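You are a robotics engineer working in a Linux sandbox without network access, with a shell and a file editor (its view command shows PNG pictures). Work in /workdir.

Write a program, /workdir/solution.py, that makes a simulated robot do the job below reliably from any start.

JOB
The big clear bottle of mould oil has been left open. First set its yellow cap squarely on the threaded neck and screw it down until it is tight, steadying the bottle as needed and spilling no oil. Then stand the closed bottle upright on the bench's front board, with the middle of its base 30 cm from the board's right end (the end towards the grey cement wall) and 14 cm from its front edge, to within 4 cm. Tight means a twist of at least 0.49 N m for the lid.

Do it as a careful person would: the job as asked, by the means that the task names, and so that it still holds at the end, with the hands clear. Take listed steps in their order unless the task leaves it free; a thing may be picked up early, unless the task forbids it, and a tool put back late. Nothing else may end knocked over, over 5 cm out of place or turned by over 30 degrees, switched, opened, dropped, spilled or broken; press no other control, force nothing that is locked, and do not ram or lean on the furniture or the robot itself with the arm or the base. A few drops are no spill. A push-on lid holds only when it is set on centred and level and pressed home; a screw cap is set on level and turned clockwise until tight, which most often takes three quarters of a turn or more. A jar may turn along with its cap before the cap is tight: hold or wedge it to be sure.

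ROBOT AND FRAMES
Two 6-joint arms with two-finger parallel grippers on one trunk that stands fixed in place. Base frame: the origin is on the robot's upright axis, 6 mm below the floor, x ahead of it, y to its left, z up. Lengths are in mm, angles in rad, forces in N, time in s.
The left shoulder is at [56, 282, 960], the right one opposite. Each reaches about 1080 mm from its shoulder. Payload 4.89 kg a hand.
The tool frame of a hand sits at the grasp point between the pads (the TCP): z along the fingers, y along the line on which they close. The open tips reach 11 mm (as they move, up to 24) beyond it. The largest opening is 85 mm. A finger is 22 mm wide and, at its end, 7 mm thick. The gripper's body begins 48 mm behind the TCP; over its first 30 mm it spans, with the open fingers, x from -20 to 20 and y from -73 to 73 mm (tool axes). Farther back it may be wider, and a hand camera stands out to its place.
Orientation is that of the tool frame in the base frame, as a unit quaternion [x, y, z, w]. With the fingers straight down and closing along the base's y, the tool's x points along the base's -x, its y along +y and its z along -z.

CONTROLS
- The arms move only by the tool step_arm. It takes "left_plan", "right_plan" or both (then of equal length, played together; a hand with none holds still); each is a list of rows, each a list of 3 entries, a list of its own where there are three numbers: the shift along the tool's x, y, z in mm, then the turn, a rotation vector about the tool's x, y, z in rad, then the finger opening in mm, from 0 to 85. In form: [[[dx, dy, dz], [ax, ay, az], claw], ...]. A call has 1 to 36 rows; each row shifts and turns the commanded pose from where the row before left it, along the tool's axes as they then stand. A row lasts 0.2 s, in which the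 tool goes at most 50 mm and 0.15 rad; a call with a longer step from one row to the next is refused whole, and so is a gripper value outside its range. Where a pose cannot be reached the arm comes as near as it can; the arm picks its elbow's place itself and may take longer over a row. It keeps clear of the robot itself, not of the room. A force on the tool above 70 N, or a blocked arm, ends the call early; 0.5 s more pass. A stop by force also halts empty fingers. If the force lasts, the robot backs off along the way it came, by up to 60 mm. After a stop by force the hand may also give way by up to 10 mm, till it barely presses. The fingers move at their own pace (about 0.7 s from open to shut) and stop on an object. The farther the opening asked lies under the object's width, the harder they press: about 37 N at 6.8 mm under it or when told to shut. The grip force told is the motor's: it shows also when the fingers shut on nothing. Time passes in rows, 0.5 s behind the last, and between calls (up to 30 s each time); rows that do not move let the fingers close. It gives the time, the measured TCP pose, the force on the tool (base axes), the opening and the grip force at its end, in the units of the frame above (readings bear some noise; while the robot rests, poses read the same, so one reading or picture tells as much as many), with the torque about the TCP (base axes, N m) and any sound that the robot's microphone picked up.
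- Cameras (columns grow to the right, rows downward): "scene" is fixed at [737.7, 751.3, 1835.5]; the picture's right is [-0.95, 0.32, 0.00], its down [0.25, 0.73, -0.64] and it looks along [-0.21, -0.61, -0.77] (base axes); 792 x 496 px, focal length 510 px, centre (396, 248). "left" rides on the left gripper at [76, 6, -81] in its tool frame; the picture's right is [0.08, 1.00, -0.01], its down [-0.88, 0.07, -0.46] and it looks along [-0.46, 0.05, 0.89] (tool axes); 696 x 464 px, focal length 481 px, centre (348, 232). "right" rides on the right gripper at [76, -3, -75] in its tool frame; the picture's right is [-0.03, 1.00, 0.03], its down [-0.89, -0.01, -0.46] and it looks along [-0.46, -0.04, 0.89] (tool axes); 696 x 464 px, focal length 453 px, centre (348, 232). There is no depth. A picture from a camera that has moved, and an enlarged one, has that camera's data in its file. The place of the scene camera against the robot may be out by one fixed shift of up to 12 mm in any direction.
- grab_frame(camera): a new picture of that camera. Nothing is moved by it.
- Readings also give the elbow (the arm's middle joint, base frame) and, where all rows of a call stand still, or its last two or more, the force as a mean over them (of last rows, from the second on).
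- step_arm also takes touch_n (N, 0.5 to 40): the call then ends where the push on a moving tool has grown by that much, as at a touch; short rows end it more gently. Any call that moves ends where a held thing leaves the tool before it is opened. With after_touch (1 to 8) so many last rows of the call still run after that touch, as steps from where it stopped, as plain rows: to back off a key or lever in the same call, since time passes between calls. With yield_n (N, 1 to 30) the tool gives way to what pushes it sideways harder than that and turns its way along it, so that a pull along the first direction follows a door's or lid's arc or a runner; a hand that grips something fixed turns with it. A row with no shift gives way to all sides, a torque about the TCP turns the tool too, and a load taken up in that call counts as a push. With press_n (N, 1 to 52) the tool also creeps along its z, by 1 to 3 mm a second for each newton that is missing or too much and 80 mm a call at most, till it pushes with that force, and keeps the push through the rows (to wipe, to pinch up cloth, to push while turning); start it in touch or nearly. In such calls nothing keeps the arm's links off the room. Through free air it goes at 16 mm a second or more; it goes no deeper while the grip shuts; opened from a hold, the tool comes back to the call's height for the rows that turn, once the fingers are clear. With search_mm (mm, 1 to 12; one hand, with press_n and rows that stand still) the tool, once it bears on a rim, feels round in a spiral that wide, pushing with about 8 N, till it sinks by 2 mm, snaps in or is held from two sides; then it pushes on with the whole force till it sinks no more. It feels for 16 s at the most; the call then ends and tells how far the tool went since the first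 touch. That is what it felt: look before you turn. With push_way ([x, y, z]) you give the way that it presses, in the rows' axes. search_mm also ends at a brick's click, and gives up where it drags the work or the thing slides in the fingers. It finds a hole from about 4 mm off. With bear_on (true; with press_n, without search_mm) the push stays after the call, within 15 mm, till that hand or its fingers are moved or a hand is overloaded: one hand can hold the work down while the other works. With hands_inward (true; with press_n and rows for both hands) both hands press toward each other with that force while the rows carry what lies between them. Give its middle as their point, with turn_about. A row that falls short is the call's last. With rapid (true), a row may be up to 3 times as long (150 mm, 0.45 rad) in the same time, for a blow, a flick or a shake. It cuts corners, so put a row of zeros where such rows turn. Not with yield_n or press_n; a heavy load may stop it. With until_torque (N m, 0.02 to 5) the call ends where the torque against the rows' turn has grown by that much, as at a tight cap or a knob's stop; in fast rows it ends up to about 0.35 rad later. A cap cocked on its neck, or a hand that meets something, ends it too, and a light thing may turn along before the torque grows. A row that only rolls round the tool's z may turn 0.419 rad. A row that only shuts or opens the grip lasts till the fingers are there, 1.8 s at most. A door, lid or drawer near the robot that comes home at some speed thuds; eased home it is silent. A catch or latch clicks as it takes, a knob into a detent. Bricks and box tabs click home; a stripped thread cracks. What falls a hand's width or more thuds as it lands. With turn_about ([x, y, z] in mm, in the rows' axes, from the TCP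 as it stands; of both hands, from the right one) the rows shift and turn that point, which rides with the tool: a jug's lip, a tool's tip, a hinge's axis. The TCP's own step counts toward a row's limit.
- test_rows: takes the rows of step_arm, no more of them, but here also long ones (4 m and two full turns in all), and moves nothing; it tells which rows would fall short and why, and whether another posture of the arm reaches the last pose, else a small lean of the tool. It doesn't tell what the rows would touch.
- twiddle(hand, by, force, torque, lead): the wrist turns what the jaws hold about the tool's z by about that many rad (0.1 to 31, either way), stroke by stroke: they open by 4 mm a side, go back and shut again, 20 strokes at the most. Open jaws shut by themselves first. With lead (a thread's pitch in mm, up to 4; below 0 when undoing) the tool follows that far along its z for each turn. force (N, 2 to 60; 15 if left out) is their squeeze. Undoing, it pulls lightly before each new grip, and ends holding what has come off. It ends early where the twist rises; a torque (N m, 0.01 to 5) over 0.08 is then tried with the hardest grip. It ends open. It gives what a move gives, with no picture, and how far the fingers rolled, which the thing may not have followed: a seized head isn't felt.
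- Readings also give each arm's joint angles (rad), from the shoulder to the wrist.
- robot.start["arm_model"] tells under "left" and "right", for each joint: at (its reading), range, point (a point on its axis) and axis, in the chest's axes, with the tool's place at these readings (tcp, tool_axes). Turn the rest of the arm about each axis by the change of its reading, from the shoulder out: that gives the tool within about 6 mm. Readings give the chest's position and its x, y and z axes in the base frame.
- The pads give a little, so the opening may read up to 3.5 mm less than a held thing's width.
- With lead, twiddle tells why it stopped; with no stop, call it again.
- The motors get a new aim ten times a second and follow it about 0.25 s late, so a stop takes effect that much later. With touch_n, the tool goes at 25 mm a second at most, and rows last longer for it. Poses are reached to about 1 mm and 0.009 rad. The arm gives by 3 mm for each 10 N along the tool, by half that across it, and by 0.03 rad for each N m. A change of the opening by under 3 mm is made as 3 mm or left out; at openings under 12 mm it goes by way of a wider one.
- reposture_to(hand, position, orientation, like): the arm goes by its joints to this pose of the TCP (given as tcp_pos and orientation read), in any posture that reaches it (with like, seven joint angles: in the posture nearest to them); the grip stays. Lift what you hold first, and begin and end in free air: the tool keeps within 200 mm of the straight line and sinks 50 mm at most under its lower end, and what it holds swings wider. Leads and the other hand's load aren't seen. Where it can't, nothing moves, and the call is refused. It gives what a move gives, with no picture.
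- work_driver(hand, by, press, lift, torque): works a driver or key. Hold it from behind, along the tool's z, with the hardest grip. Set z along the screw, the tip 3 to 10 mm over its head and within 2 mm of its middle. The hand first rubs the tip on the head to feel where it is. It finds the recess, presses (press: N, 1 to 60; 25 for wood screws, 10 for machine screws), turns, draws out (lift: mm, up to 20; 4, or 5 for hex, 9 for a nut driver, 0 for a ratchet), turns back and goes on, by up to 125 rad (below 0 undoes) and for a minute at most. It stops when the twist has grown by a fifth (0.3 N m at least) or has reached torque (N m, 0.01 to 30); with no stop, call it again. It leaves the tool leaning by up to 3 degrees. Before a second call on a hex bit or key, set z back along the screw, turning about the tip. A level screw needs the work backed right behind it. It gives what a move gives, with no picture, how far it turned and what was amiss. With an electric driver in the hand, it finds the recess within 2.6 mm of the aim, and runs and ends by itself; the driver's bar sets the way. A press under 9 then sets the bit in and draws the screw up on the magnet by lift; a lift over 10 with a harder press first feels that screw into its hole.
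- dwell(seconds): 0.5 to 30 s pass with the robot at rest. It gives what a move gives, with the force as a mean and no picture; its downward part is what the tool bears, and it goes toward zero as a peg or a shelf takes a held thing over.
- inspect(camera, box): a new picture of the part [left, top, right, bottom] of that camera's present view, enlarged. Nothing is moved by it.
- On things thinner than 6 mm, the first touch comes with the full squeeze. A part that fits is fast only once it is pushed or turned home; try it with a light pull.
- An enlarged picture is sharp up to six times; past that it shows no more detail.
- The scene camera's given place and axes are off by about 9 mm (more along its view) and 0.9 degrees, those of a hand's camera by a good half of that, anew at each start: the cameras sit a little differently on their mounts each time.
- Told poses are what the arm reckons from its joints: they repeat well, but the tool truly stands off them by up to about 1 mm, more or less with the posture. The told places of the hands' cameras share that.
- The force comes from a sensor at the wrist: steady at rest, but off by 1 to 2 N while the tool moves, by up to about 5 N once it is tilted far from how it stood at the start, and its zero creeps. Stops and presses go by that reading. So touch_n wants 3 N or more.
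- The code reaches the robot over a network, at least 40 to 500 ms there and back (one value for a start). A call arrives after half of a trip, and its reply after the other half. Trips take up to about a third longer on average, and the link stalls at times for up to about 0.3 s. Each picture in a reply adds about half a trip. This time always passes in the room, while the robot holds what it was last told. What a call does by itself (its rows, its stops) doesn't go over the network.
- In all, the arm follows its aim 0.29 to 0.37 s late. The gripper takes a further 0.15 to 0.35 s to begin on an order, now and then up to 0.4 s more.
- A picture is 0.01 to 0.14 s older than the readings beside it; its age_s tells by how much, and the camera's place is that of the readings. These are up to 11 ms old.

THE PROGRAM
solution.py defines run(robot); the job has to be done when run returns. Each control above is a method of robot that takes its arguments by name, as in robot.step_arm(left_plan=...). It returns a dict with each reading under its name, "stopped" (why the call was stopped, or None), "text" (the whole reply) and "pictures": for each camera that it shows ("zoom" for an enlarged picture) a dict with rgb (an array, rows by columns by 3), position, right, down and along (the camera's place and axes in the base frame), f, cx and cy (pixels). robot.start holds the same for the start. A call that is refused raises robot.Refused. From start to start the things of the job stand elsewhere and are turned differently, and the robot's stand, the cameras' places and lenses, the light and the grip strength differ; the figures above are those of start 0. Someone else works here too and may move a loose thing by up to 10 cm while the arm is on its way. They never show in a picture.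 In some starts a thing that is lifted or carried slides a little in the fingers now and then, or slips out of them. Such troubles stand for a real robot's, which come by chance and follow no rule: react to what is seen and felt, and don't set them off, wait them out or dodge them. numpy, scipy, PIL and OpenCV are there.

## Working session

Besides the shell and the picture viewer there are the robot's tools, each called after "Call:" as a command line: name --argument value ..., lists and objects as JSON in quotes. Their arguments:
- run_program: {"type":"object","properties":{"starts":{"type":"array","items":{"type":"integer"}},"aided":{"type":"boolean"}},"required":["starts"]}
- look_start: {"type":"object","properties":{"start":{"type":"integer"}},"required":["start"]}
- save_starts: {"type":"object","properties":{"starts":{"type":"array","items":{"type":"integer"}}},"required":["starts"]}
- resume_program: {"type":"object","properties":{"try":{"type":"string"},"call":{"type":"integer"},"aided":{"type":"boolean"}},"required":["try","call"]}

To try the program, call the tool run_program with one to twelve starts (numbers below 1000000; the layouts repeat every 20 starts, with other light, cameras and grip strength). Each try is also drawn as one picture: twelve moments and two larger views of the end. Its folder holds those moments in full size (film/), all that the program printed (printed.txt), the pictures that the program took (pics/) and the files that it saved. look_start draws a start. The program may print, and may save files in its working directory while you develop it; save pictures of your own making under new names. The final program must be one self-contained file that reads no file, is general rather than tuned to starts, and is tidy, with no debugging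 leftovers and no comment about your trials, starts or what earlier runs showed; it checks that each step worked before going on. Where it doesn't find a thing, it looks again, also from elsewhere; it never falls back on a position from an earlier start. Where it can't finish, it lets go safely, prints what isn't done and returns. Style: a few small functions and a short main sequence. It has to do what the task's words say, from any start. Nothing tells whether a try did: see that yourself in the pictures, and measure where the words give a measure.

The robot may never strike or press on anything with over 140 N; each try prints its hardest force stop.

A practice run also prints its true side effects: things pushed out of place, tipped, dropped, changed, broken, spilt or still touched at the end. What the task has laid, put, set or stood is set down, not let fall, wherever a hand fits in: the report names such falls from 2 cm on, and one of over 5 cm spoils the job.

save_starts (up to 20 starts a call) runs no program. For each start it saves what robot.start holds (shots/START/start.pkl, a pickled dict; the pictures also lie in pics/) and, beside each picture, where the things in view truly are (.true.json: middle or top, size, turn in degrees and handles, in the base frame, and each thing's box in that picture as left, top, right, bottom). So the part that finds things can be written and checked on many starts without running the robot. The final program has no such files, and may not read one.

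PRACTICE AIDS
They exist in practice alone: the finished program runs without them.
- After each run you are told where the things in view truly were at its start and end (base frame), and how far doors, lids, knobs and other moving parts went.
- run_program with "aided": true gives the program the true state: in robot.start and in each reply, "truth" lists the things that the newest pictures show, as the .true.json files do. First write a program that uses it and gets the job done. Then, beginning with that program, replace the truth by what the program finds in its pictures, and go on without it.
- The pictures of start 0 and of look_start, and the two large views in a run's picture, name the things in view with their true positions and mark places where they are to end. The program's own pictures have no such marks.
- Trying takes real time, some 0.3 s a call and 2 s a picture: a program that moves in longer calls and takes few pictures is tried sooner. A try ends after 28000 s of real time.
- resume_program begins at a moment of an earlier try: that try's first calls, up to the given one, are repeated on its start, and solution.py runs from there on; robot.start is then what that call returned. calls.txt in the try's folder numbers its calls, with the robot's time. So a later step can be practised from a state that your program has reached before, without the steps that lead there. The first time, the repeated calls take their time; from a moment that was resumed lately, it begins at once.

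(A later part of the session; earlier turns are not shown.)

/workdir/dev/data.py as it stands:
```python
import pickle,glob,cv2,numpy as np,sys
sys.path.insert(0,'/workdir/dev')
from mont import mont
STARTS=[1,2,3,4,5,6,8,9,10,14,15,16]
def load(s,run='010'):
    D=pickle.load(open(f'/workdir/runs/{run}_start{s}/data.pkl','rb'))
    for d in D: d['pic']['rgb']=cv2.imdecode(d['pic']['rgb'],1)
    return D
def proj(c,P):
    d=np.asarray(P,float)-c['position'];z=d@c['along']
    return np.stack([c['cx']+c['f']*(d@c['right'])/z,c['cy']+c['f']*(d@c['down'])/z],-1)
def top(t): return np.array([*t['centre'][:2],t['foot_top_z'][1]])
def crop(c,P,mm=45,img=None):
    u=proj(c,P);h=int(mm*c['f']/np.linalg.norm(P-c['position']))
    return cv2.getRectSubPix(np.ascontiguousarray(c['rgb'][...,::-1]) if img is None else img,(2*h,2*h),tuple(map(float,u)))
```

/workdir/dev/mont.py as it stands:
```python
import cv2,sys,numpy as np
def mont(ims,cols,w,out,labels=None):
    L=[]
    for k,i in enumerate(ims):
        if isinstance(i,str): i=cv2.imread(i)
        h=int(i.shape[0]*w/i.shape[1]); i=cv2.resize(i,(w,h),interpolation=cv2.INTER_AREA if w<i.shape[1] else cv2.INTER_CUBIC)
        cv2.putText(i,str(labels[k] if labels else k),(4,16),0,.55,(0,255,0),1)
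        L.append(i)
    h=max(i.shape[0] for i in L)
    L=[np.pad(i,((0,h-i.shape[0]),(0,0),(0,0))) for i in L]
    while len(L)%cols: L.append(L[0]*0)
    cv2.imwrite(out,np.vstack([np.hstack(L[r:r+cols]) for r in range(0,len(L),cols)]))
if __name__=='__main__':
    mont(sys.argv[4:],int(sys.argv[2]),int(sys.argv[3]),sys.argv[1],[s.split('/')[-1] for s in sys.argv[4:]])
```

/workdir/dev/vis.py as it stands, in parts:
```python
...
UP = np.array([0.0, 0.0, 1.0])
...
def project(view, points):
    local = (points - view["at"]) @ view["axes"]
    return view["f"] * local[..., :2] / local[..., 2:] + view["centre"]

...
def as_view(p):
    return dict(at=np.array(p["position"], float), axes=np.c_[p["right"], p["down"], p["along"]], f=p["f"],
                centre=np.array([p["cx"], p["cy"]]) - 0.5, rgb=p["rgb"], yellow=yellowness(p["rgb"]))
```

View /workdir/dev/a.png

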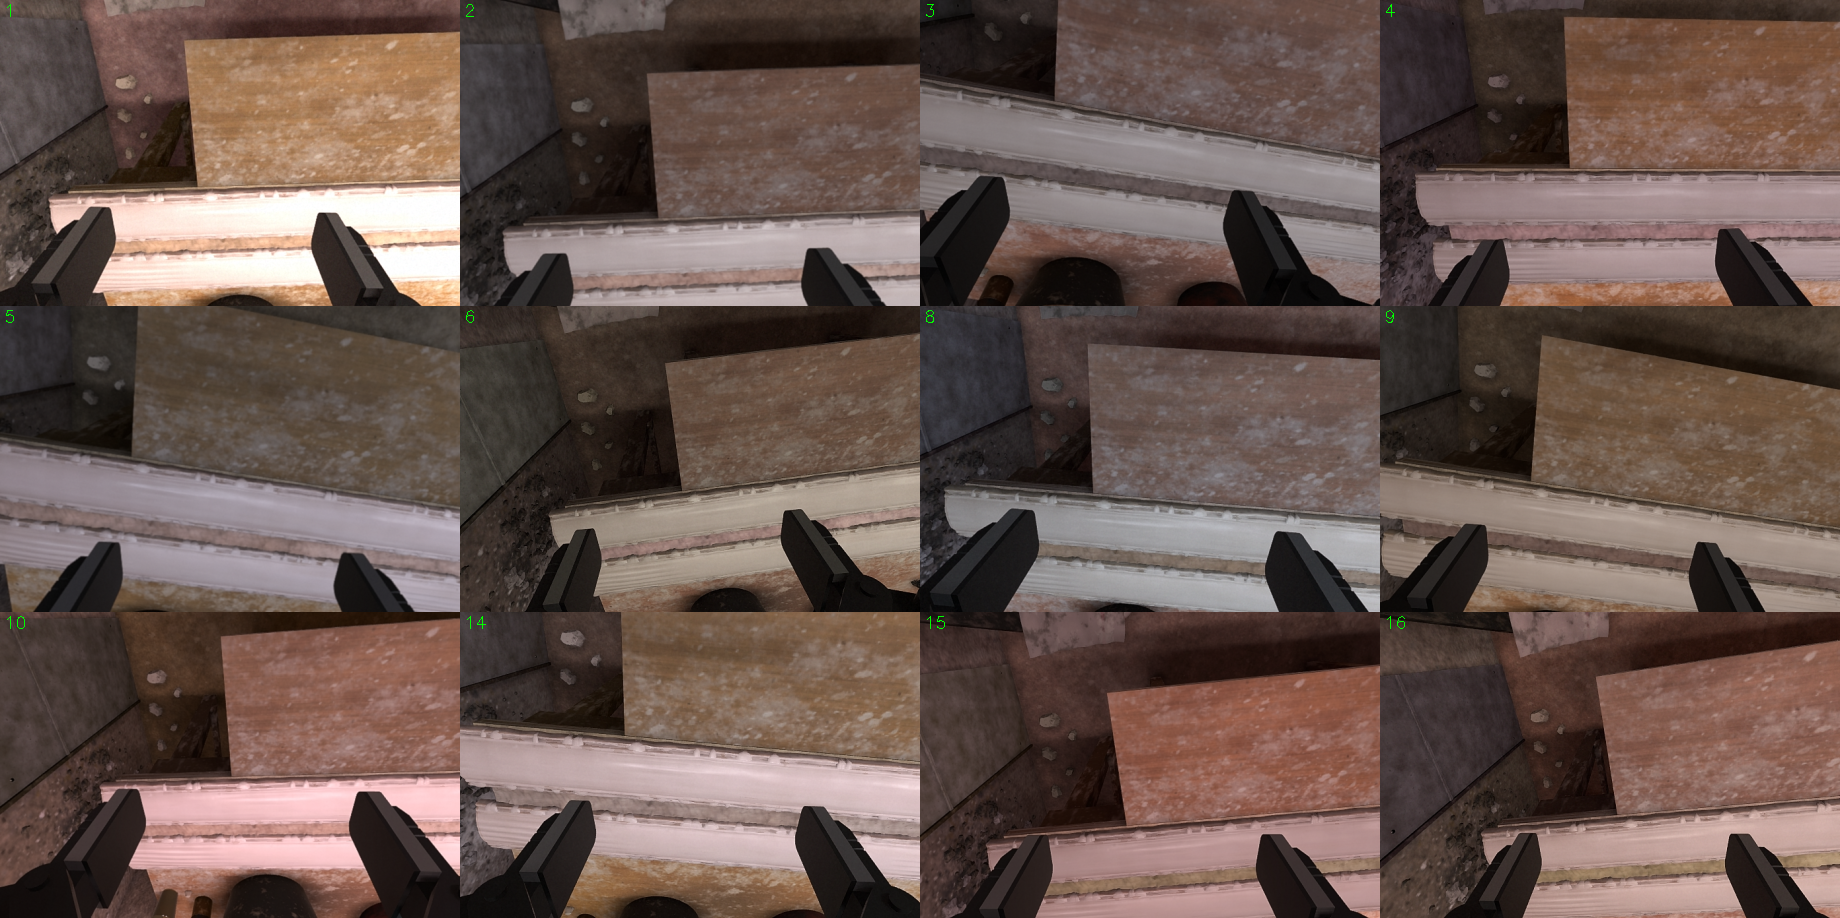

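```bash
cd /workdir/runs && for r in 009_start0 010_start1; do sed -n '/^def run/,$p' $r/solution.py; done; cut -c1-230 009_start0/printed.txt | tail -40; grep -l twiddle */solution.py
```

```text
def run(robot):
    g = Rig(robot)
    for f in range(10):
        r=g.call('step_arm',left_plan=[[[0,0,0],[0,0,.02],0]]*4+[[[0,0,0],[0,0,0],0]]*3,until_torque=2); extra(r); g.show('left');g.show('right'); tr(g)
def run(robot):
    g = Rig(robot); D=[]
    def shot(tag,h='left'):
        r=g.call('grab_frame',camera=h); T={t['name']:t for t in r['truth']}
        p=dict(r['pictures'][h]); p['rgb']=cv2.imencode('.png',p['rgb'])[1]
        D.append(dict(tag=tag,pic=p,truth=T,tcp=g.last[h+'_tcp_pos'],quat=g.last[h+'_orientation'])); 
        print('  ',tag,{k:(v['centre'],v['yaw'],v['tilt'],v['foot_top_z']) for k,v in T.items() if k in('lid','oil bottle')})
        return T
    def top(t): return np.array([*t['centre'][:2],t['foot_top_z'][1]])
    try:
        g.move('right', [580, -620, 1200], DOWN); shot('corner','right')
        g.move('left', [g.pose('left')[0][0],g.pose('left')[0][1],1350], DOWN)
        g.move('left', [580,500,1350], DOWN); T=shot('scan')
        for c,a in ((170,0),(60,0),(60,2),(170,2),(60,-2)):
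            g.move('left', top(T['oil bottle'])+[0,0,c], yawed(a/2 if a<0 else a))
            if a<0: g.move('left', top(T['oil bottle'])+[0,0,c], yawed(a))
            T=shot('ring')
        g.move('left', [600,80,1250], DOWN); T=shot('capfar')
        g.move('left', [600,80,1050], DOWN); T=shot('capfar')
        for c in (120,40):
            g.move('left', top(T['lid'])+[0,0,c], DOWN); T=shot('cap')
        C=top(T['lid'])
        g.move('left', C+[0,0,30], DOWN,claw=52)
        g.move('left', C+[0,0,10], DOWN)
        extra(g.move('left', C+[0,0,-10], DOWN,step=1.5,touch_n=4)); print('board',T['lid']['foot_top_z'])
        g.move('left', g.pose('left')[0]+[0,0,5], DOWN); shot('cap')
        g.move('left', g.pose('left')[0], DOWN,claw=0); shot('held')
        N=top(T['oil bottle'])
        extra(g.move('left', [C[0],C[1],N[2]+80], DOWN)); shot('held')
        extra(g.move('left', N+[0,0,80], DOWN)); T=shot('heldring')
        N=top(T['oil bottle'])
        extra(g.move('left', N+[0,0,80], yawed(2.4))); T=shot('heldring')
        N=top(T['oil bottle'])
        off=np.array([0,[0,1,2,3][int(N[0])%4],0]); print('off',off)
        g.move('left', N+off+[0,0,36], yawed(2.4))
        extra(g.move('left', N+off+[0,0,0], yawed(2.4),step=1.5,touch_n=4)); shot('seated')
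        for i in range(2):
            r=g.call('step_arm',left_plan=[[[0,0,0],[0,0,.15],0]]*33,press_n=8,until_torque=.3); extra(r); g.show('left'); shot('seated')
            g.move('left',g.pose('left')[0]+[0,0,2])
            extra(g.call('step_arm',left_plan=[[[0,0,0],[0,0,0],55]]+[[[0,0,0],[0,0,(g.last['left_joint angles'][6]-2.2)/14],55]]*14+[[[0,0,0],[0,0,0],0]])); g.show('left')
        g.move('left',g.pose('left')[0],claw=85)
        g.move('left',N+[0,0,60]); shot('capped')
        g.move('left',N+[0,0,170],DOWN); shot('capped')
    finally:
        pickle.dump(D,open('data.pkl','wb'))
    ["left joints allow a turn about the tool's z of: [1.745, -4.189]"]
1  left 138.9 [649.6, 50.0, 1102.3] [0.703, 0.711, -0.002, -0.001] F [0.7, 1.1, -2.9] T [-0.07, 0.08, 0.7] w 38.8 36.6 q [0.367, 0.468, 0.0, 1.089, 1.555, 1.567, -1.196] None
1  right 138.9 [644.8, 45.9, 1074.2] [-0.308, 0.757, 0.214, 0.534] F [-4.7, -5.6, 13.0] T [0.31, -0.2, -0.51] w 62.1 35.3 q [0.372, 0.466, 0.0, 1.89, 3.557, 1.199, -0.147] None
   truth {'oil bottle': ([649.0, 47.0, 955.0], -63.0, 1, [806.0, 1104.0]), 'lid': ([650.0, 49.0, 1096.0], -108.0, 1, [1085.0, 1106.0])}
    ["left joints allow a turn about the tool's z of: [1.745, -4.363]"]
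3  left 142.2 [649.2, 50.1, 1102.1] [0.738, 0.675, -0.001, -0.003] F [0.0, 0.0, -3.2] T [0.04, -0.05, 0.12] w 38.8 36.8 q [0.367, 0.469, 0.0, 1.086, 1.55, 1.571, -1.293] None
3  right 142.2 [644.5, 46.5, 1075.9] [-0.315, 0.753, 0.218, 0.535] F [-4.4, -3.3, 14.5] T [0.31, -0.33, -0.01] w 58.5 32.8 q [0.367, 0.466, 0.0, 1.89, 3.559, 1.178, -0.155] None
   truth {'oil bottle': ([648.0, 48.0, 955.0], -65.0, 1, [806.0, 1103.0]), 'lid': ([649.0, 50.0, 1096.0], -114.0, 1, [1085.0, 1106.0])}
    ["left joints allow a turn about the tool's z of: [1.571, -4.363]"]
5  left 144.8 [649.4, 49.6, 1102.1] [0.759, 0.651, 0.001, -0.006] F [0.1, -1.6, -2.2] T [0.39, 0.18, 0.56] w 38.8 37.0 q [0.37, 0.475, 0.0, 1.079, 1.545, 1.578, -1.354] None
5  right 144.8 [644.7, 47.9, 1076.7] [-0.315, 0.751, 0.211, 0.541] F [-4.1, 1.5, 17.1] T [0.06, -0.67, -0.39] w 56.4 31.7 q [0.374, 0.469, 0.0, 1.887, 3.569, 1.197, -0.159] None
   truth {'oil bottle': ([648.0, 49.0, 955.0], -69.0, 1, [806.0, 1103.0]), 'lid': ([649.0, 49.0, 1095.0], -117.0, 1, [1085.0, 1106.0])}
    ["left joints allow a turn about the tool's z of: [1.571, -4.363]"]
7  left 147.9 [649.3, 49.4, 1102.0] [0.777, 0.629, 0.005, -0.005] F [0.5, -4.6, -3.3] T [0.36, 0.02, 1.34] w 38.8 36.2 q [0.372, 0.473, 0.0, 1.082, 1.55, 1.585, -1.407] None
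7  right 147.9 [644.9, 48.7, 1076.8] [-0.308, 0.755, 0.202, 0.542] F [-2.9, 5.6, 17.2] T [-0.23, -0.68, -1.17] w 56.4 31.3 q [0.386, 0.468, 0.0, 1.885, 3.566, 1.232, -0.154] None
   truth {'oil bottle': ([649.0, 50.0, 954.0], -72.0, 1, [806.0, 1103.0]), 'lid': ([649.0, 49.0, 1095.0], -121.0, 0, [1085.0, 1106.0])}
    ["left joints allow a turn about the tool's z of: [1.571, -4.538]", 'stopped in row 6 (right hand): the held thing left the tool; the commanded pose is now the measured one']
9  left 150.3 [650.7, 49.1, 1102.1] [0.799, 0.601, 0.005, -0.004] F [-0.8, 0.9, -2.5] T [-0.06, -0.06, -0.02] w 38.8 35.9 q [0.372, 0.471, 0.0, 1.084, 1.555, 1.583, -1.478] stopped in row 6 (right hand): the held thing left the to
9  right 150.3 [645.2, 47.9, 1076.1] [-0.307, 0.756, 0.197, 0.543] F [-1.9, -3.1, 0.0] T [0.3, -0.24, 0.13] w 56.8 33.6 q [0.389, 0.466, 0.0, 1.887, 3.566, 1.248, -0.155] stopped in row 6 (right hand): the held thing left the tool
   truth {'oil bottle': ([650.0, 50.0, 954.0], -76.0, 0, [806.0, 1103.0]), 'lid': ([650.0, 49.0, 1095.0], -125.0, 0, [1085.0, 1106.0])}
    ["left joints allow a turn about the tool's z of: [1.396, -4.538]"]
11  left 153.7 [651.0, 48.7, 1102.3] [0.818, 0.576, 0.006, -0.004] F [-0.2, 0.0, -1.3] T [-0.2, 0.2, 1.51] w 38.8 35.5 q [0.374, 0.473, 0.0, 1.082, 1.553, 1.585, -1.543] None
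11  right 153.7 [645.3, 47.6, 1076.2] [-0.288, 0.762, 0.183, 0.551] F [-2.1, -1.4, -1.9] T [0.31, -0.43, -1.5] w 57.1 33.4 q [0.41, 0.469, 0.0, 1.888, 3.585, 1.312, -0.131] None
   truth {'oil bottle': ([650.0, 49.0, 955.0], -80.0, 0, [806.0, 1103.0]), 'lid': ([651.0, 48.0, 1096.0], -128.0, 0, [1085.0, 1106.0])}
    ["left joints allow a turn about the tool's z of: [1.396, -4.538]"]
13  left 156.4 [651.5, 48.9, 1102.3] [0.839, 0.545, 0.006, -0.003] F [1.8, 1.8, -0.1] T [-0.3, 0.12, 1.7] w 38.8 36.8 q [0.372, 0.471, 0.0, 1.084, 1.559, 1.583, -1.616] None
13  right 156.4 [644.8, 47.1, 1076.4] [-0.285, 0.762, 0.182, 0.552] F [-4.7, -3.5, -2.8] T [0.41, -0.49, -1.62] w 57.1 36.0 q [0.41, 0.471, 0.0, 1.89, 3.592, 1.318, -0.127] None
   truth {'oil bottle': ([651.0, 49.0, 955.0], -84.0, 0, [807.0, 1103.0]), 'lid': ([651.0, 49.0, 1096.0], -132.0, 0, [1085.0, 1106.0])}
    ["left joints allow a turn about the tool's z of: [1.222, -4.712]"]
15  left 159.0 [652.0, 49.4, 1102.6] [0.859, 0.513, 0.003, -0.001] F [4.0, 2.1, 0.0] T [-0.34, 0.09, 1.9] w 38.8 36.7 q [0.368, 0.471, 0.0, 1.086, 1.56, 1.578, -1.696] None
15  right 159.0 [644.4, 46.7, 1076.7] [-0.282, 0.763, 0.183, 0.553] F [-6.4, -3.9, -2.9] T [0.49, -0.42, -1.82] w 58.0 36.8 q [0.414, 0.469, 0.0, 1.892, 3.595, 1.325, -0.12] None
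   truth {'oil bottle': ([651.0, 49.0, 955.0], -87.0, 0, [806.0, 1103.0]), 'lid': ([652.0, 49.0, 1096.0], -137.0, 0, [1085.0, 1106.0])}
    ["left joints allow a turn about the tool's z of: [1.222, -4.712]"]
17  left 161.7 [652.6, 50.0, 1102.8] [0.878, 0.479, 0.004, 0.001] F [4.3, 2.8, 1.0] T [-0.33, -0.06, 1.95] w 38.8 37.2 q [0.367, 0.469, 0.0, 1.089, 1.566, 1.574, -1.775] None
17  right 161.7 [643.9, 46.3, 1076.9] [-0.28, 0.762, 0.184, 0.554] F [-7.4, -4.7, -2.5] T [0.62, -0.42, -1.93] w 58.0 36.7 q [0.412, 0.469, 0.0, 1.894, 3.601, 1.325, -0.115] None
   truth {'oil bottle': ([650.0, 48.0, 955.0], -90.0, 1, [805.0, 1104.0]), 'lid': ([652.0, 50.0, 1096.0], -141.0, 1, [1085.0, 1106.0])}
    ["left joints allow a turn about the tool's z of: [1.047, -4.887]"]
19  left 164.3 [653.1, 51.4, 1103.2] [0.901, 0.434, 0.007, 0.0] F [7.3, 5.6, -0.6] T [-0.32, -0.25, 1.38] w 38.8 36.7 q [0.367, 0.466, 0.0, 1.093, 1.571, 1.581, -1.876] None
19  right 164.3 [643.0, 45.5, 1077.2] [-0.286, 0.762, 0.19, 0.549] F [-10.3, -8.7, -0.8] T [0.68, -0.11, -1.25] w 58.0 36.7 q [0.403, 0.464, 0.0, 1.897, 3.588, 1.299, -0.12] None
   truth {'oil bottle': ([650.0, 49.0, 955.0], -94.0, 2, [805.0, 1105.0]), 'lid': ([653.0, 51.0, 1096.0], -146.0, 1, [1085.0, 1107.0])}
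```

```bash
cd /workdir/runs && cut -c1-250 010_start1/printed.txt | tail -22; ls 010_start1/pics | head -8; cat 010_start1/pics/$(ls 010_start1/pics | grep json | grep -v true| sed -n 5p)
```

```text
off [0 0 0]
38 move->[ 592.  595. 1145.] left 71.2 [591.8, 595.4, 1145.0] [0.932, -0.363, -0.001, 0.0] F [-0.5, 0.5, 0.1] T [-0.04, -0.08, 0.03] w 39.2 31.6 q [-0.56, 0.124, 0.0, 1.433, 1.555, 1.573, 1.84] None
39 move->[ 592.  595. 1109.] left 74.0 [591.8, 595.5, 1134.5] [0.932, -0.363, -0.001, 0.0] F [0.5, 0.4, 0.7] T [-0.04, 0.08, 0.03] w 39.2 31.4 q [-0.56, 0.124, 0.0, 1.459, 1.581, 1.573, 1.84] stopped in row 11 (left hand): the force on the tool chang
    ["left joints allow a turn about the tool's z of: [4.887, -1.222]", "stopped in row 11 (left hand): the force on the tool changed by as much as was asked; the commanded pose now lies on the row's line, as far along as the tool got"]
   seated {'oil bottle': ([592.0, 595.0, 959.0], -174.0, 0, [809.0, 1109.0]), 'lid': ([592.0, 596.0, 1119.0], 36.0, 0, [1109.0, 1130.0])}
    ['left hand out of reach, approached as far as the arm can: row 33 (row 33: joint 6 at its end (1 is at the shoulder); short by 0.0 mm and 0.035 rad)', "left joints allow a turn about the tool's z of: [0.0, -6.109]"]
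41  left 81.5 [592.3, 594.6, 1120.8] [0.949, 0.315, -0.001, -0.001] F [0.5, 0.6, 7.0] T [-0.24, 0.33, 0.08] w 39.2 31.8 q [-0.559, 0.126, 0.0, 1.492, 1.616, 1.573, -3.06] None
   seated {'oil bottle': ([592.0, 595.0, 959.0], 176.0, 0, [809.0, 1109.0]), 'lid': ([592.0, 595.0, 1106.0], 115.0, 0, [1095.0, 1116.0])}
43 move->[ 592.3  594.6 1122.8] left 82.7 [592.3, 594.6, 1120.8] [0.95, 0.313, -0.002, 0.0] F [0.5, 0.6, 3.1] T [-0.07, 0.06, 0.0] w 39.2 31.7 q [-0.559, 0.126, 0.0, 1.492, 1.614, 1.573, -3.061] None
    ["left joints allow a turn about the tool's z of: [5.236, -0.873]"]
44  left 88.8 [592.0, 594.6, 1119.7] [0.981, -0.192, 0.0, 0.001] F [-0.3, 0.3, -0.1] T [-0.06, -0.04, 0.01] w 39.7 30.8 q [-0.559, 0.124, 0.0, 1.499, 1.621, 1.571, 2.197] None
    ["left joints allow a turn about the tool's z of: [0.175, -5.76]"]
45  left 96.1 [592.0, 595.3, 1116.5] [0.889, 0.459, 0.001, 0.0] F [-0.3, 0.8, 8.3] T [-0.13, 0.03, 0.05] w 39.7 31.5 q [-0.56, 0.124, 0.0, 1.506, 1.632, 1.571, -2.749] None
   seated {'oil bottle': ([592.0, 596.0, 959.0], 167.0, 0, [809.0, 1109.0]), 'lid': ([592.0, 596.0, 1103.0], -168.0, 0, [1092.0, 1113.0])}
47 move->[ 592.   595.3 1118.5] left 97.4 [592.0, 595.3, 1116.5] [0.889, 0.459, 0.0, 0.0] F [-0.1, 0.4, 5.0] T [-0.04, -0.03, 0.03] w 39.7 32.0 q [-0.56, 0.124, 0.0, 1.506, 1.632, 1.571, -2.749] None
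    ["left joints allow a turn about the tool's z of: [5.236, -0.873]"]
48  left 103.5 [592.1, 595.3, 1114.4] [0.982, -0.191, 0.001, 0.0] F [0.0, 0.7, 0.4] T [-0.02, -0.04, 0.02] w 39.7 31.4 q [-0.56, 0.124, 0.0, 1.511, 1.637, 1.569, 2.197] None
49 move->[ 592.1  595.3 1114.4] left 105.2 [592.1, 595.2, 1114.4] [0.982, -0.191, 0.001, -0.001] F [-0.1, 0.4, 0.4] T [-0.03, -0.03, 0.02] w 85.1 0.1 q [-0.56, 0.124, 0.0, 1.511, 1.637, 1.569, 2.197] None
50 move->[ 592.  595. 1169.] left 106.7 [591.9, 594.9, 1170.0] [0.982, -0.191, 0.001, -0.001] F [-0.2, 0.3, -1.0] T [-0.03, -0.05, 0.0] w 85.1 0.1 q [-0.56, 0.124, 0.0, 1.37, 1.496, 1.569, 2.197] None
   capped {'oil bottle': ([592.0, 596.0, 959.0], 167.0, 0, [809.0, 1109.0]), 'lid': ([592.0, 596.0, 1103.0], -168.0, 0, [1092.0, 1113.0])}
52 move->[ 592.  595. 1279.] left 114.2 [591.5, 595.3, 1278.9] [0.001, 1.0, -0.003, 0.0] F [-0.1, 0.2, -0.6] T [-0.01, -0.02, 0.01] w 85.1 0.1 q [-0.564, 0.187, 0.0, 1.009, 1.194, 1.566, -0.567] None
   capped {'oil bottle': ([592.0, 596.0, 959.0], 167.0, 0, [809.0, 1109.0]), 'lid': ([592.0, 596.0, 1103.0], -168.0, 0, [1092.0, 1113.0])}
000_left.json
000_left.png
000_right.json
000_right.png
000_scene.json
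000_scene.png
003_right.json
003_right.png
{"position": [502.9, 502.5, 1426.9], "right": [-0.0695, 0.9953, -0.0682], "down": [0.9024, 0.0918, 0.421], "along": [0.4253, -0.0324, -0.9045], "f": 381.8, "cx": 348.0, "cy": 232.0, "age_s": 0.031}
```

```bash
cd /workdir/dev && cat > t4.py <<'EOF'
from data import *
from vis import *
from scipy.ndimage import uniform_filter1d
import time
def corner_in(view, height):
    light = np.log(cv2.GaussianBlur(view["rgb"][..., 0].astype(np.float32), (0, 0), 1.0) + 10)
    look=view['axes'][:,2]
    middle = view['at']+look*(height-view['at'][2])/look[2]
    grid = np.stack(np.mgrid[-400:400:2, -400:400:2], -1)
    found=[]
    for heading in np.radians(np.arange(-15, 15.1, 0.5)):
        frame=Rot.from_rotvec(UP*heading).as_matrix()
        points = middle + grid @ frame[:,:2].T
        px=project(view, points).astype(np.float32)
        flat=cv2.remap(light,px,None,cv2.INTER_LINEAR,borderValue=np.nan)
        rise=[np.clip(np.nan_to_num(g)/0.05,-1,1) for g in np.gradient(flat)]
        sc=[uniform_filter1d(rise[i],111,axis=1-i,origin=-55,mode='constant').clip(0) for i in (0,1)]
        s=sc[0]*sc[1]
        k=np.unravel_index(s.argmax(),s.shape)
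        found.append((s[k],points[k],heading))
    return sorted(found,key=lambda f:-f[0])
for s in STARTS:
    d=load(s)[0];T=d['truth']['right of the front board'];t=time.time()
    f=corner_in(as_view(d['pic']),T['top'][2]);sc,p,h=f[0]
    a=np.radians(T['yaw']+90);k=T['size'][0]/400
    R=Rot.from_rotvec(UP*h).inv()
    print(s,round(sc,2),np.round(R.apply(T['top']-p)/k,1),np.degrees(h).round(1),T['yaw']+90,'2nd',max([g[0] for g in f if np.linalg.norm(g[1]-p)>60]+[0]),round(time.time()-t,1), p.round())
EOF
python3 t4.py
```

```text
1 1.0 [133.8 263.9   0. ] 4.0 4.0 2nd 0.53190804 1.0 [ 530. -677.  809.]
2 1.0 [138.9 272.7   0. ] 0.5 1.0 2nd 0.555876 1.2 [ 543. -681.  793.]
3 0.59 [-308.3  378.8    0. ] -5.0 -6.0 2nd 0.17722143 0.7 [ 865. -874.  790.]
4 1.0 [142.  272.6   0. ] -3.5 -3.0 2nd 0.54138315 0.7 [ 449. -681.  772.]
5 0.69 [-311.8  289.4    0. ] -4.5 -6.0 2nd 0.12992977 0.8 [ 875. -824.  792.]
6 1.0 [139.5 273.8   0. ] 2.5 3.0 2nd 0.5510531 0.8 [ 552. -633.  785.]
8 1.0 [152.7 272.1   0. ] 0.0 0.0 2nd 0.6337811 0.8 [ 509. -751.  809.]
9 1.0 [134.5 268.5   0. ] -5.0 -4.0 2nd 0.47535464 0.8 [ 503. -727.  777.]
10 1.0 [150.4 276.    0. ] 2.0 2.0 2nd 0.7142048 0.6 [ 529. -669.  794.]
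14 0.51 [  8.5 268.5   0. ] -3.0 -4.0 2nd 0.415248 0.9 [ 550. -735.  822.]
15 1.0 [143.1 269.8   0. ] 4.5 6.0 2nd 0.5077266 0.7 [ 566. -692.  776.]
16 1.0 [135.4 272.7   0. ] 5.5 6.0 2nd 0.42061234 0.9 [ 539. -676.  815.]
```

```bash
cd /workdir/dev && python3 -c "
from data import *
d=load(5)[0];cv2.imwrite('a.png',cv2.resize(np.clip(d['pic']['rgb'][...,::-1]*1.8,0,255).astype(np.uint8),None,fx=1.3,fy=1.3))"
```

```text
(no output)
```

View /workdir/dev/a.png

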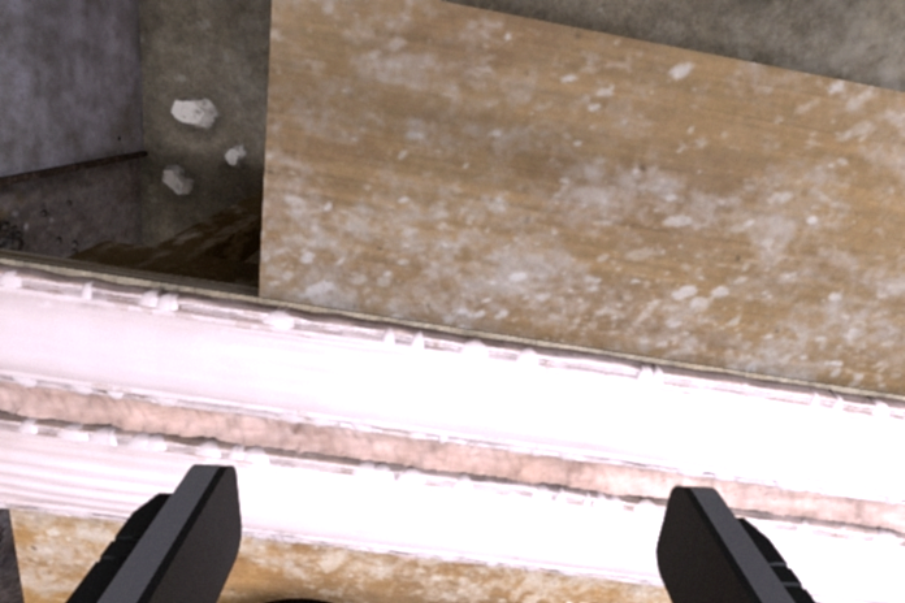

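```bash
cd /workdir/dev && python3 -c "
from data import *
L=[];lab=[]
for s in (1,2,3,6,8,9):
    D=load(s)
    for i in (16,18,19,20):
        if i<len(D) and 'oil bottle' in D[i]['truth']:
            L.append(crop(D[i]['pic'],top(D[i]['truth']['oil bottle'])-[0,0,8],42));lab.append(f'{s}:{i}')
mont(L,8,230,'a.png',lab)"; sed -n '/^def run/,$p' ../runs/007_start0/solution.py;  sed -n '/^def run/,$p' ../runs/008_start0/solution.py
```

```text
def run(robot):
    g = Rig(robot)
    extra(g.call('step_arm',left_plan=[[[0,0,0],[0,0,0],55]]+[[[0,0,0],[0,0,-.4],55]]*13)); g.show('left'); tr(g)
    extra(g.call('step_arm',left_plan=[[[0,0,0],[0,0,0],0]])); g.show('left')
    for i in range(12):
        r=g.call('step_arm',left_plan=[[[0,0,0],[0,0,.05],0]]*8,press_n=30,until_torque=.7); extra(r); g.show('left'); tr(g)
        if r['stopped']: break
    extra(g.call('dwell',seconds=1)); g.show('left')
def run(robot):
    g = Rig(robot)
    for f in (50,50,10):
        r=g.call('step_arm',left_plan=[[[0,0,0],[0,0,.02],0]]*8,press_n=f,until_torque=.7); extra(r); g.show('left'); tr(g)
    p,R=g.pose('left')
    extra(g.move('left',p+[0,0,15],R)); tr(g)
    extra(g.call('dwell',seconds=1)); g.show('left')
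    M=np.array([650,50,p[2]])
    extra(g.move('left',M+[0,0,12],yawed(-1.5),step=20)); tr(g)
    extra(g.call('dwell',seconds=1)); g.show('left')
    extra(g.move('left',M+[0,0,-10],step=2,touch_n=10)); tr(g)
    top=1101.5
    a=np.radians(20); az=np.radians(45)
    d=np.array([np.cos(az)*np.cos(a),np.sin(az)*np.cos(a),-np.sin(a)])
    R=axes(d,[0,0,-1])
    H=np.array([650,50,top-35])-6*d
    extra(g.move('right',H-120*d,R)); tr(g,'right')
    extra(g.call('dwell',seconds=1)); g.show('right')
    extra(g.move('right',H,R,step=10,touch_n=8)); tr(g,'right'); tr(g,'scene')
    extra(g.call('step_arm',right_plan=[[[0,0,0],[0,0,0],0]])); g.show('right'); g.show('left'); tr(g,'right'); tr(g)
```

View /workdir/dev/a.png

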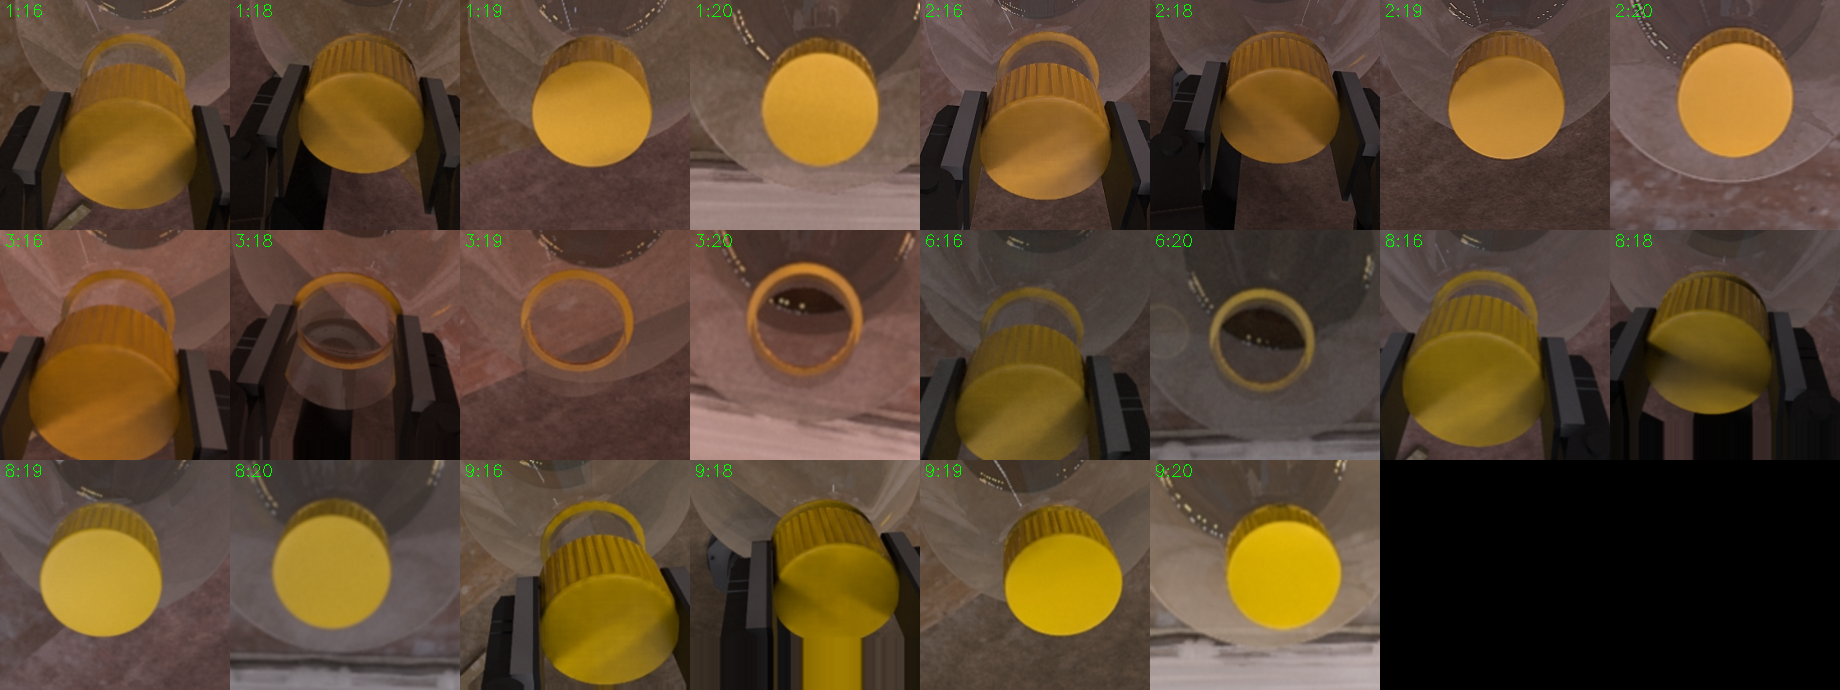

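```bash
cd /workdir/runs && cut -c1-200 011_start0/printed.txt; for s in 2 8; do grep "move->" 010_start$s/printed.txt | cut -c1-110 | sed -n '4,24p'; done
```

```text
(0, 0) [0.5 0.5] [-0.1  0.4 15.3] [-0.4  0.4 15.2] [-0.8 -0.1  4.2] [0.05 0.06 0.01] [656.0, 487.0]
(1, 0) [0.6 0.3] [ 0.8  0.3 27.7] [ 0.8  0.2 27.6] [-1.5 -0.4  6.6] [ 0.   -0.15  0.01] [660.0, 486.0]
(2, 0) [2.2 0. ] [ 2.2 -0.3 15.2] [ 2.5 -0.3 15.2] [0.4 0.1 4.9] [-0.03 -0.02  0.  ] [660.0, 486.0]
(-1, 0) [-1.1 -0.4] [-1.4 -0.5 27.4] [-1.3 -0.5 27.3] [-0.1 -0.2  6.1] [0.01 0.02 0.03] [663.0, 487.0]
(-2, 0) [-2.3 -0.1] [-2.2 -0.2 27.3] [-2.1 -0.1 27.2] [-0.5  0.   5.2] [-0.01 -0.05  0.03] [663.0, 487.0]
(0, 1) [-0.4  1.5] [-0.4  1.4 27.4] [-0.3  1.3 27.4] [-0.2 -0.2  5.2] [-0.02 -0.01 -0.01] [663.0, 487.0]
(0, 2) [0.1 2.1] [ 0.1  2.  27.5] [ 0.2  1.9 27.4] [ 0.5 -0.5  4.7] [ 0.02  0.11 -0.01] [663.0, 487.0]
(0, -1) [-0.6  0. ] [ 0.1 -0.1 27.3] [ 0.1 -0.1 27.2] [ 0.  -0.6  6.7] [0.11 0.08 0.02] [663.0, 487.0]
(0, -2) [ 0.5 -2.6] [ 0.3 -2.5 27.4] [ 0.2 -2.5 27.3] [0.4 0.2 4.8] [ 0.04  0.06 -0.01] [663.0, 487.0]
(0, -3) [ 0.2 -2.6] [ 0.4 -2.7 27.5] [ 0.5 -2.6 27.3] [-0.7 -0.2  3.7] [ 0.09 -0.08  0.03] [663.0, 487.0]
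(0.5, 0.5) [0.7 0.8] [ 0.7  0.9 27.4] [ 0.7  0.8 27.4] [-0.2  1.6  4.8] [-0.3  -0.02 -0.01] [663.0, 487.0]
(0, 0) [ 0.8 -0.3] [ 0.6 -0.3 27.3] [ 0.6 -0.2 27.3] [-1.3  0.2  6.8] [ 0.1  -0.11  0.03] [663.0, 487.0]
6 move->[ 598.  549. 1255.] left 11.9 [597.8, 549.0, 1254.4] [0.0, 1.0, 0.0, 0.0] F [0.2, -0.6, 0.3] T [0.08, 
8 move->[ 598.  549. 1145.] left 13.9 [597.5, 548.8, 1145.1] [0.0, 1.0, 0.0, 0.0] F [0.0, -0.2, 0.1] T [0.03, 
10 move->[ 598.  549. 1145.] left 19.8 [597.7, 548.9, 1145.5] [0.841, -0.54, -0.001, -0.001] F [-0.2, 0.3, -0.
12 move->[ 598.  549. 1255.] left 21.8 [597.7, 549.1, 1255.0] [0.841, -0.54, -0.001, 0.0] F [-0.2, -0.3, -0.4]
14 move->[ 598.  549. 1145.] left 29.8 [598.4, 548.9, 1144.8] [0.48, 0.878, -0.001, 0.0] F [0.4, 0.0, -0.1] T 
15 move->[ 598.  549. 1145.] left 33.1 [598.3, 549.1, 1144.7] [0.841, 0.542, -0.001, 0.002] F [0.1, 0.0, -0.1]
17 move->[ 600   80 1250] left 39.0 [598.2, 79.1, 1248.7] [0.003, 1.0, -0.001, 0.002] F [0.1, 0.1, -0.3] T [-0
19 move->[ 600   80 1050] left 41.6 [599.8, 81.0, 1051.1] [-0.002, 1.0, 0.0, 0.001] F [-0.1, -0.3, -0.2] T [0.
21 move->[673. 148. 933.] left 43.9 [672.1, 148.8, 932.3] [-0.002, 1.0, 0.003, -0.003] F [0.2, -0.1, 0.0] T [0
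23 move->[673. 148. 853.] left 45.5 [673.6, 147.9, 853.0] [0.003, 1.0, -0.001, -0.001] F [0.2, 0.0, 0.4] T [-0
25 move->[673. 148. 843.] left 46.7 [672.8, 147.3, 842.1] [0.0, 1.0, 0.001, 0.002] F [0.5, -0.1, 0.2] T [0.01,
26 move->[673. 148. 823.] left 47.8 [673.4, 148.4, 823.6] [0.0, 1.0, 0.001, 0.002] F [0.0, -0.4, 0.1] T [0.05,
27 move->[673. 148. 803.] left 50.3 [672.9, 147.9, 813.8] [0.0, 1.0, -0.001, -0.002] F [0.3, -0.3, 1.1] T [0.0
28 move->[672.9 147.9 818.8] left 51.4 [672.9, 148.2, 819.2] [0.0, 1.0, -0.002, -0.003] F [-0.1, -0.4, -0.4] T
30 move->[672.9 148.2 819.2] left 53.3 [673.0, 148.2, 819.3] [0.0, 1.0, 0.001, 0.003] F [0.1, -0.4, -0.4] T [0
32 move->[ 673.  148. 1165.] left 56.9 [672.8, 147.5, 1164.6] [0.0, 1.0, -0.002, 0.0] F [0.0, -0.2, -0.2] T [0
34 move->[ 598.  549. 1165.] left 61.2 [598.0, 549.2, 1166.0] [0.0, 1.0, 0.0, -0.001] F [0.4, -0.7, 0.0] T [0.
36 move->[ 598.  549. 1165.] left 67.8 [598.1, 549.2, 1165.0] [0.932, -0.363, 0.0, -0.001] F [0.1, -0.1, -0.2]
38 move->[ 598.  551. 1121.] left 69.2 [597.3, 551.3, 1121.9] [0.932, -0.363, 0.001, -0.002] F [0.2, -0.3, -0.
39 move->[ 598.  551. 1085.] left 71.8 [597.3, 551.2, 1111.4] [0.932, -0.363, 0.0, -0.001] F [0.0, -0.5, 0.7] 
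43 move->[ 597.8  551.4 1099.7] left 80.5 [597.8, 551.4, 1097.8] [0.957, 0.292, -0.001, 0.0] F [0.6, -0.1, 3.1
6 move->[ 633.  377. 1285.] left 12.0 [633.2, 376.4, 1285.2] [-0.004, 1.0, 0.002, -0.002] F [0.1, 0.5, 0.0] T 
8 move->[ 633.  377. 1175.] left 14.1 [633.2, 377.3, 1175.1] [0.0, 1.0, 0.001, 0.002] F [0.1, -0.2, 0.4] T [0.
10 move->[ 633.  377. 1175.] left 19.9 [634.0, 377.3, 1174.7] [0.841, -0.542, 0.0, 0.001] F [0.0, -0.2, -0.4] 
12 move->[ 633.  377. 1285.] left 22.0 [632.2, 377.1, 1284.9] [0.841, -0.542, 0.0, 0.001] F [-0.1, -0.2, -0.3]
14 move->[ 633.  377. 1175.] left 30.1 [633.2, 377.3, 1175.1] [0.476, 0.88, -0.002, 0.001] F [-0.6, -0.4, 0.0]
15 move->[ 633.  377. 1175.] left 33.4 [633.3, 377.3, 1175.1] [0.842, 0.539, 0.0, 0.0] F [0.1, -0.5, 0.1] T [0
17 move->[ 600   80 1250] left 39.2 [599.7, 79.8, 1249.1] [-0.001, 1.0, 0.002, 0.0] F [-0.3, 0.1, -0.1] T [-0.
19 move->[ 600   80 1050] left 41.9 [599.6, 79.5, 1050.0] [-0.001, 1.0, -0.002, 0.001] F [-0.3, -0.4, -0.2] T 
21 move->[672.  64. 950.] left 44.0 [671.9, 63.4, 950.1] [0.003, 1.0, -0.002, -0.001] F [-0.4, -1.0, -0.2] T [
23 move->[672.  64. 870.] left 45.9 [672.1, 64.5, 870.2] [-0.001, 1.0, 0.003, 0.0] F [-0.4, -0.4, -0.1] T [0.0
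25 move->[672.  64. 860.] left 47.1 [672.3, 63.9, 859.9] [-0.001, 1.0, 0.003, 0.0] F [-0.5, 0.0, 0.1] T [-0.01
26 move->[672.  64. 840.] left 48.3 [671.9, 63.9, 839.6] [-0.001, 1.0, -0.002, -0.001] F [-0.3, -0.6, 0.5] T [
27 move->[672.  64. 820.] left 51.0 [672.2, 63.9, 829.6] [-0.001, 1.0, -0.001, -0.001] F [-0.2, -0.3, 1.3] T [
28 move->[672.2  63.9 834.6] left 52.1 [672.2, 63.9, 834.8] [0.003, 1.0, -0.002, 0.004] F [-0.6, -0.4, -0.3] T
30 move->[672.2  63.9 834.8] left 54.1 [672.2, 63.9, 834.7] [0.0, 1.0, 0.003, 0.0] F [-0.6, -0.1, -0.4] T [0.0
32 move->[ 672.   64. 1195.] left 58.0 [672.7, 65.5, 1194.8] [0.0, 1.0, -0.002, -0.002] F [-0.2, -0.3, -0.5] T
34 move->[ 633.  377. 1195.] left 61.5 [633.1, 376.9, 1194.6] [0.0, 1.0, 0.0, -0.001] F [-0.2, -1.1, -0.4] T [
36 move->[ 633.  377. 1195.] left 68.1 [632.7, 376.9, 1194.9] [0.932, -0.362, 0.0, -0.002] F [-0.3, -0.2, -0.3
38 move->[ 633.  378. 1151.] left 69.6 [633.1, 377.2, 1151.0] [0.932, -0.362, 0.001, 0.002] F [-0.2, -0.4, 0.3
39 move->[ 633.  378. 1115.] left 72.3 [633.5, 377.2, 1140.4] [0.932, -0.362, 0.001, 0.002] F [0.0, -0.6, 1.0]
43 move->[ 633.2  377.3 1127.6] left 81.1 [633.7, 377.2, 1125.5] [0.957, 0.291, 0.001, 0.0] F [0.2, -0.3, 2.8]
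```

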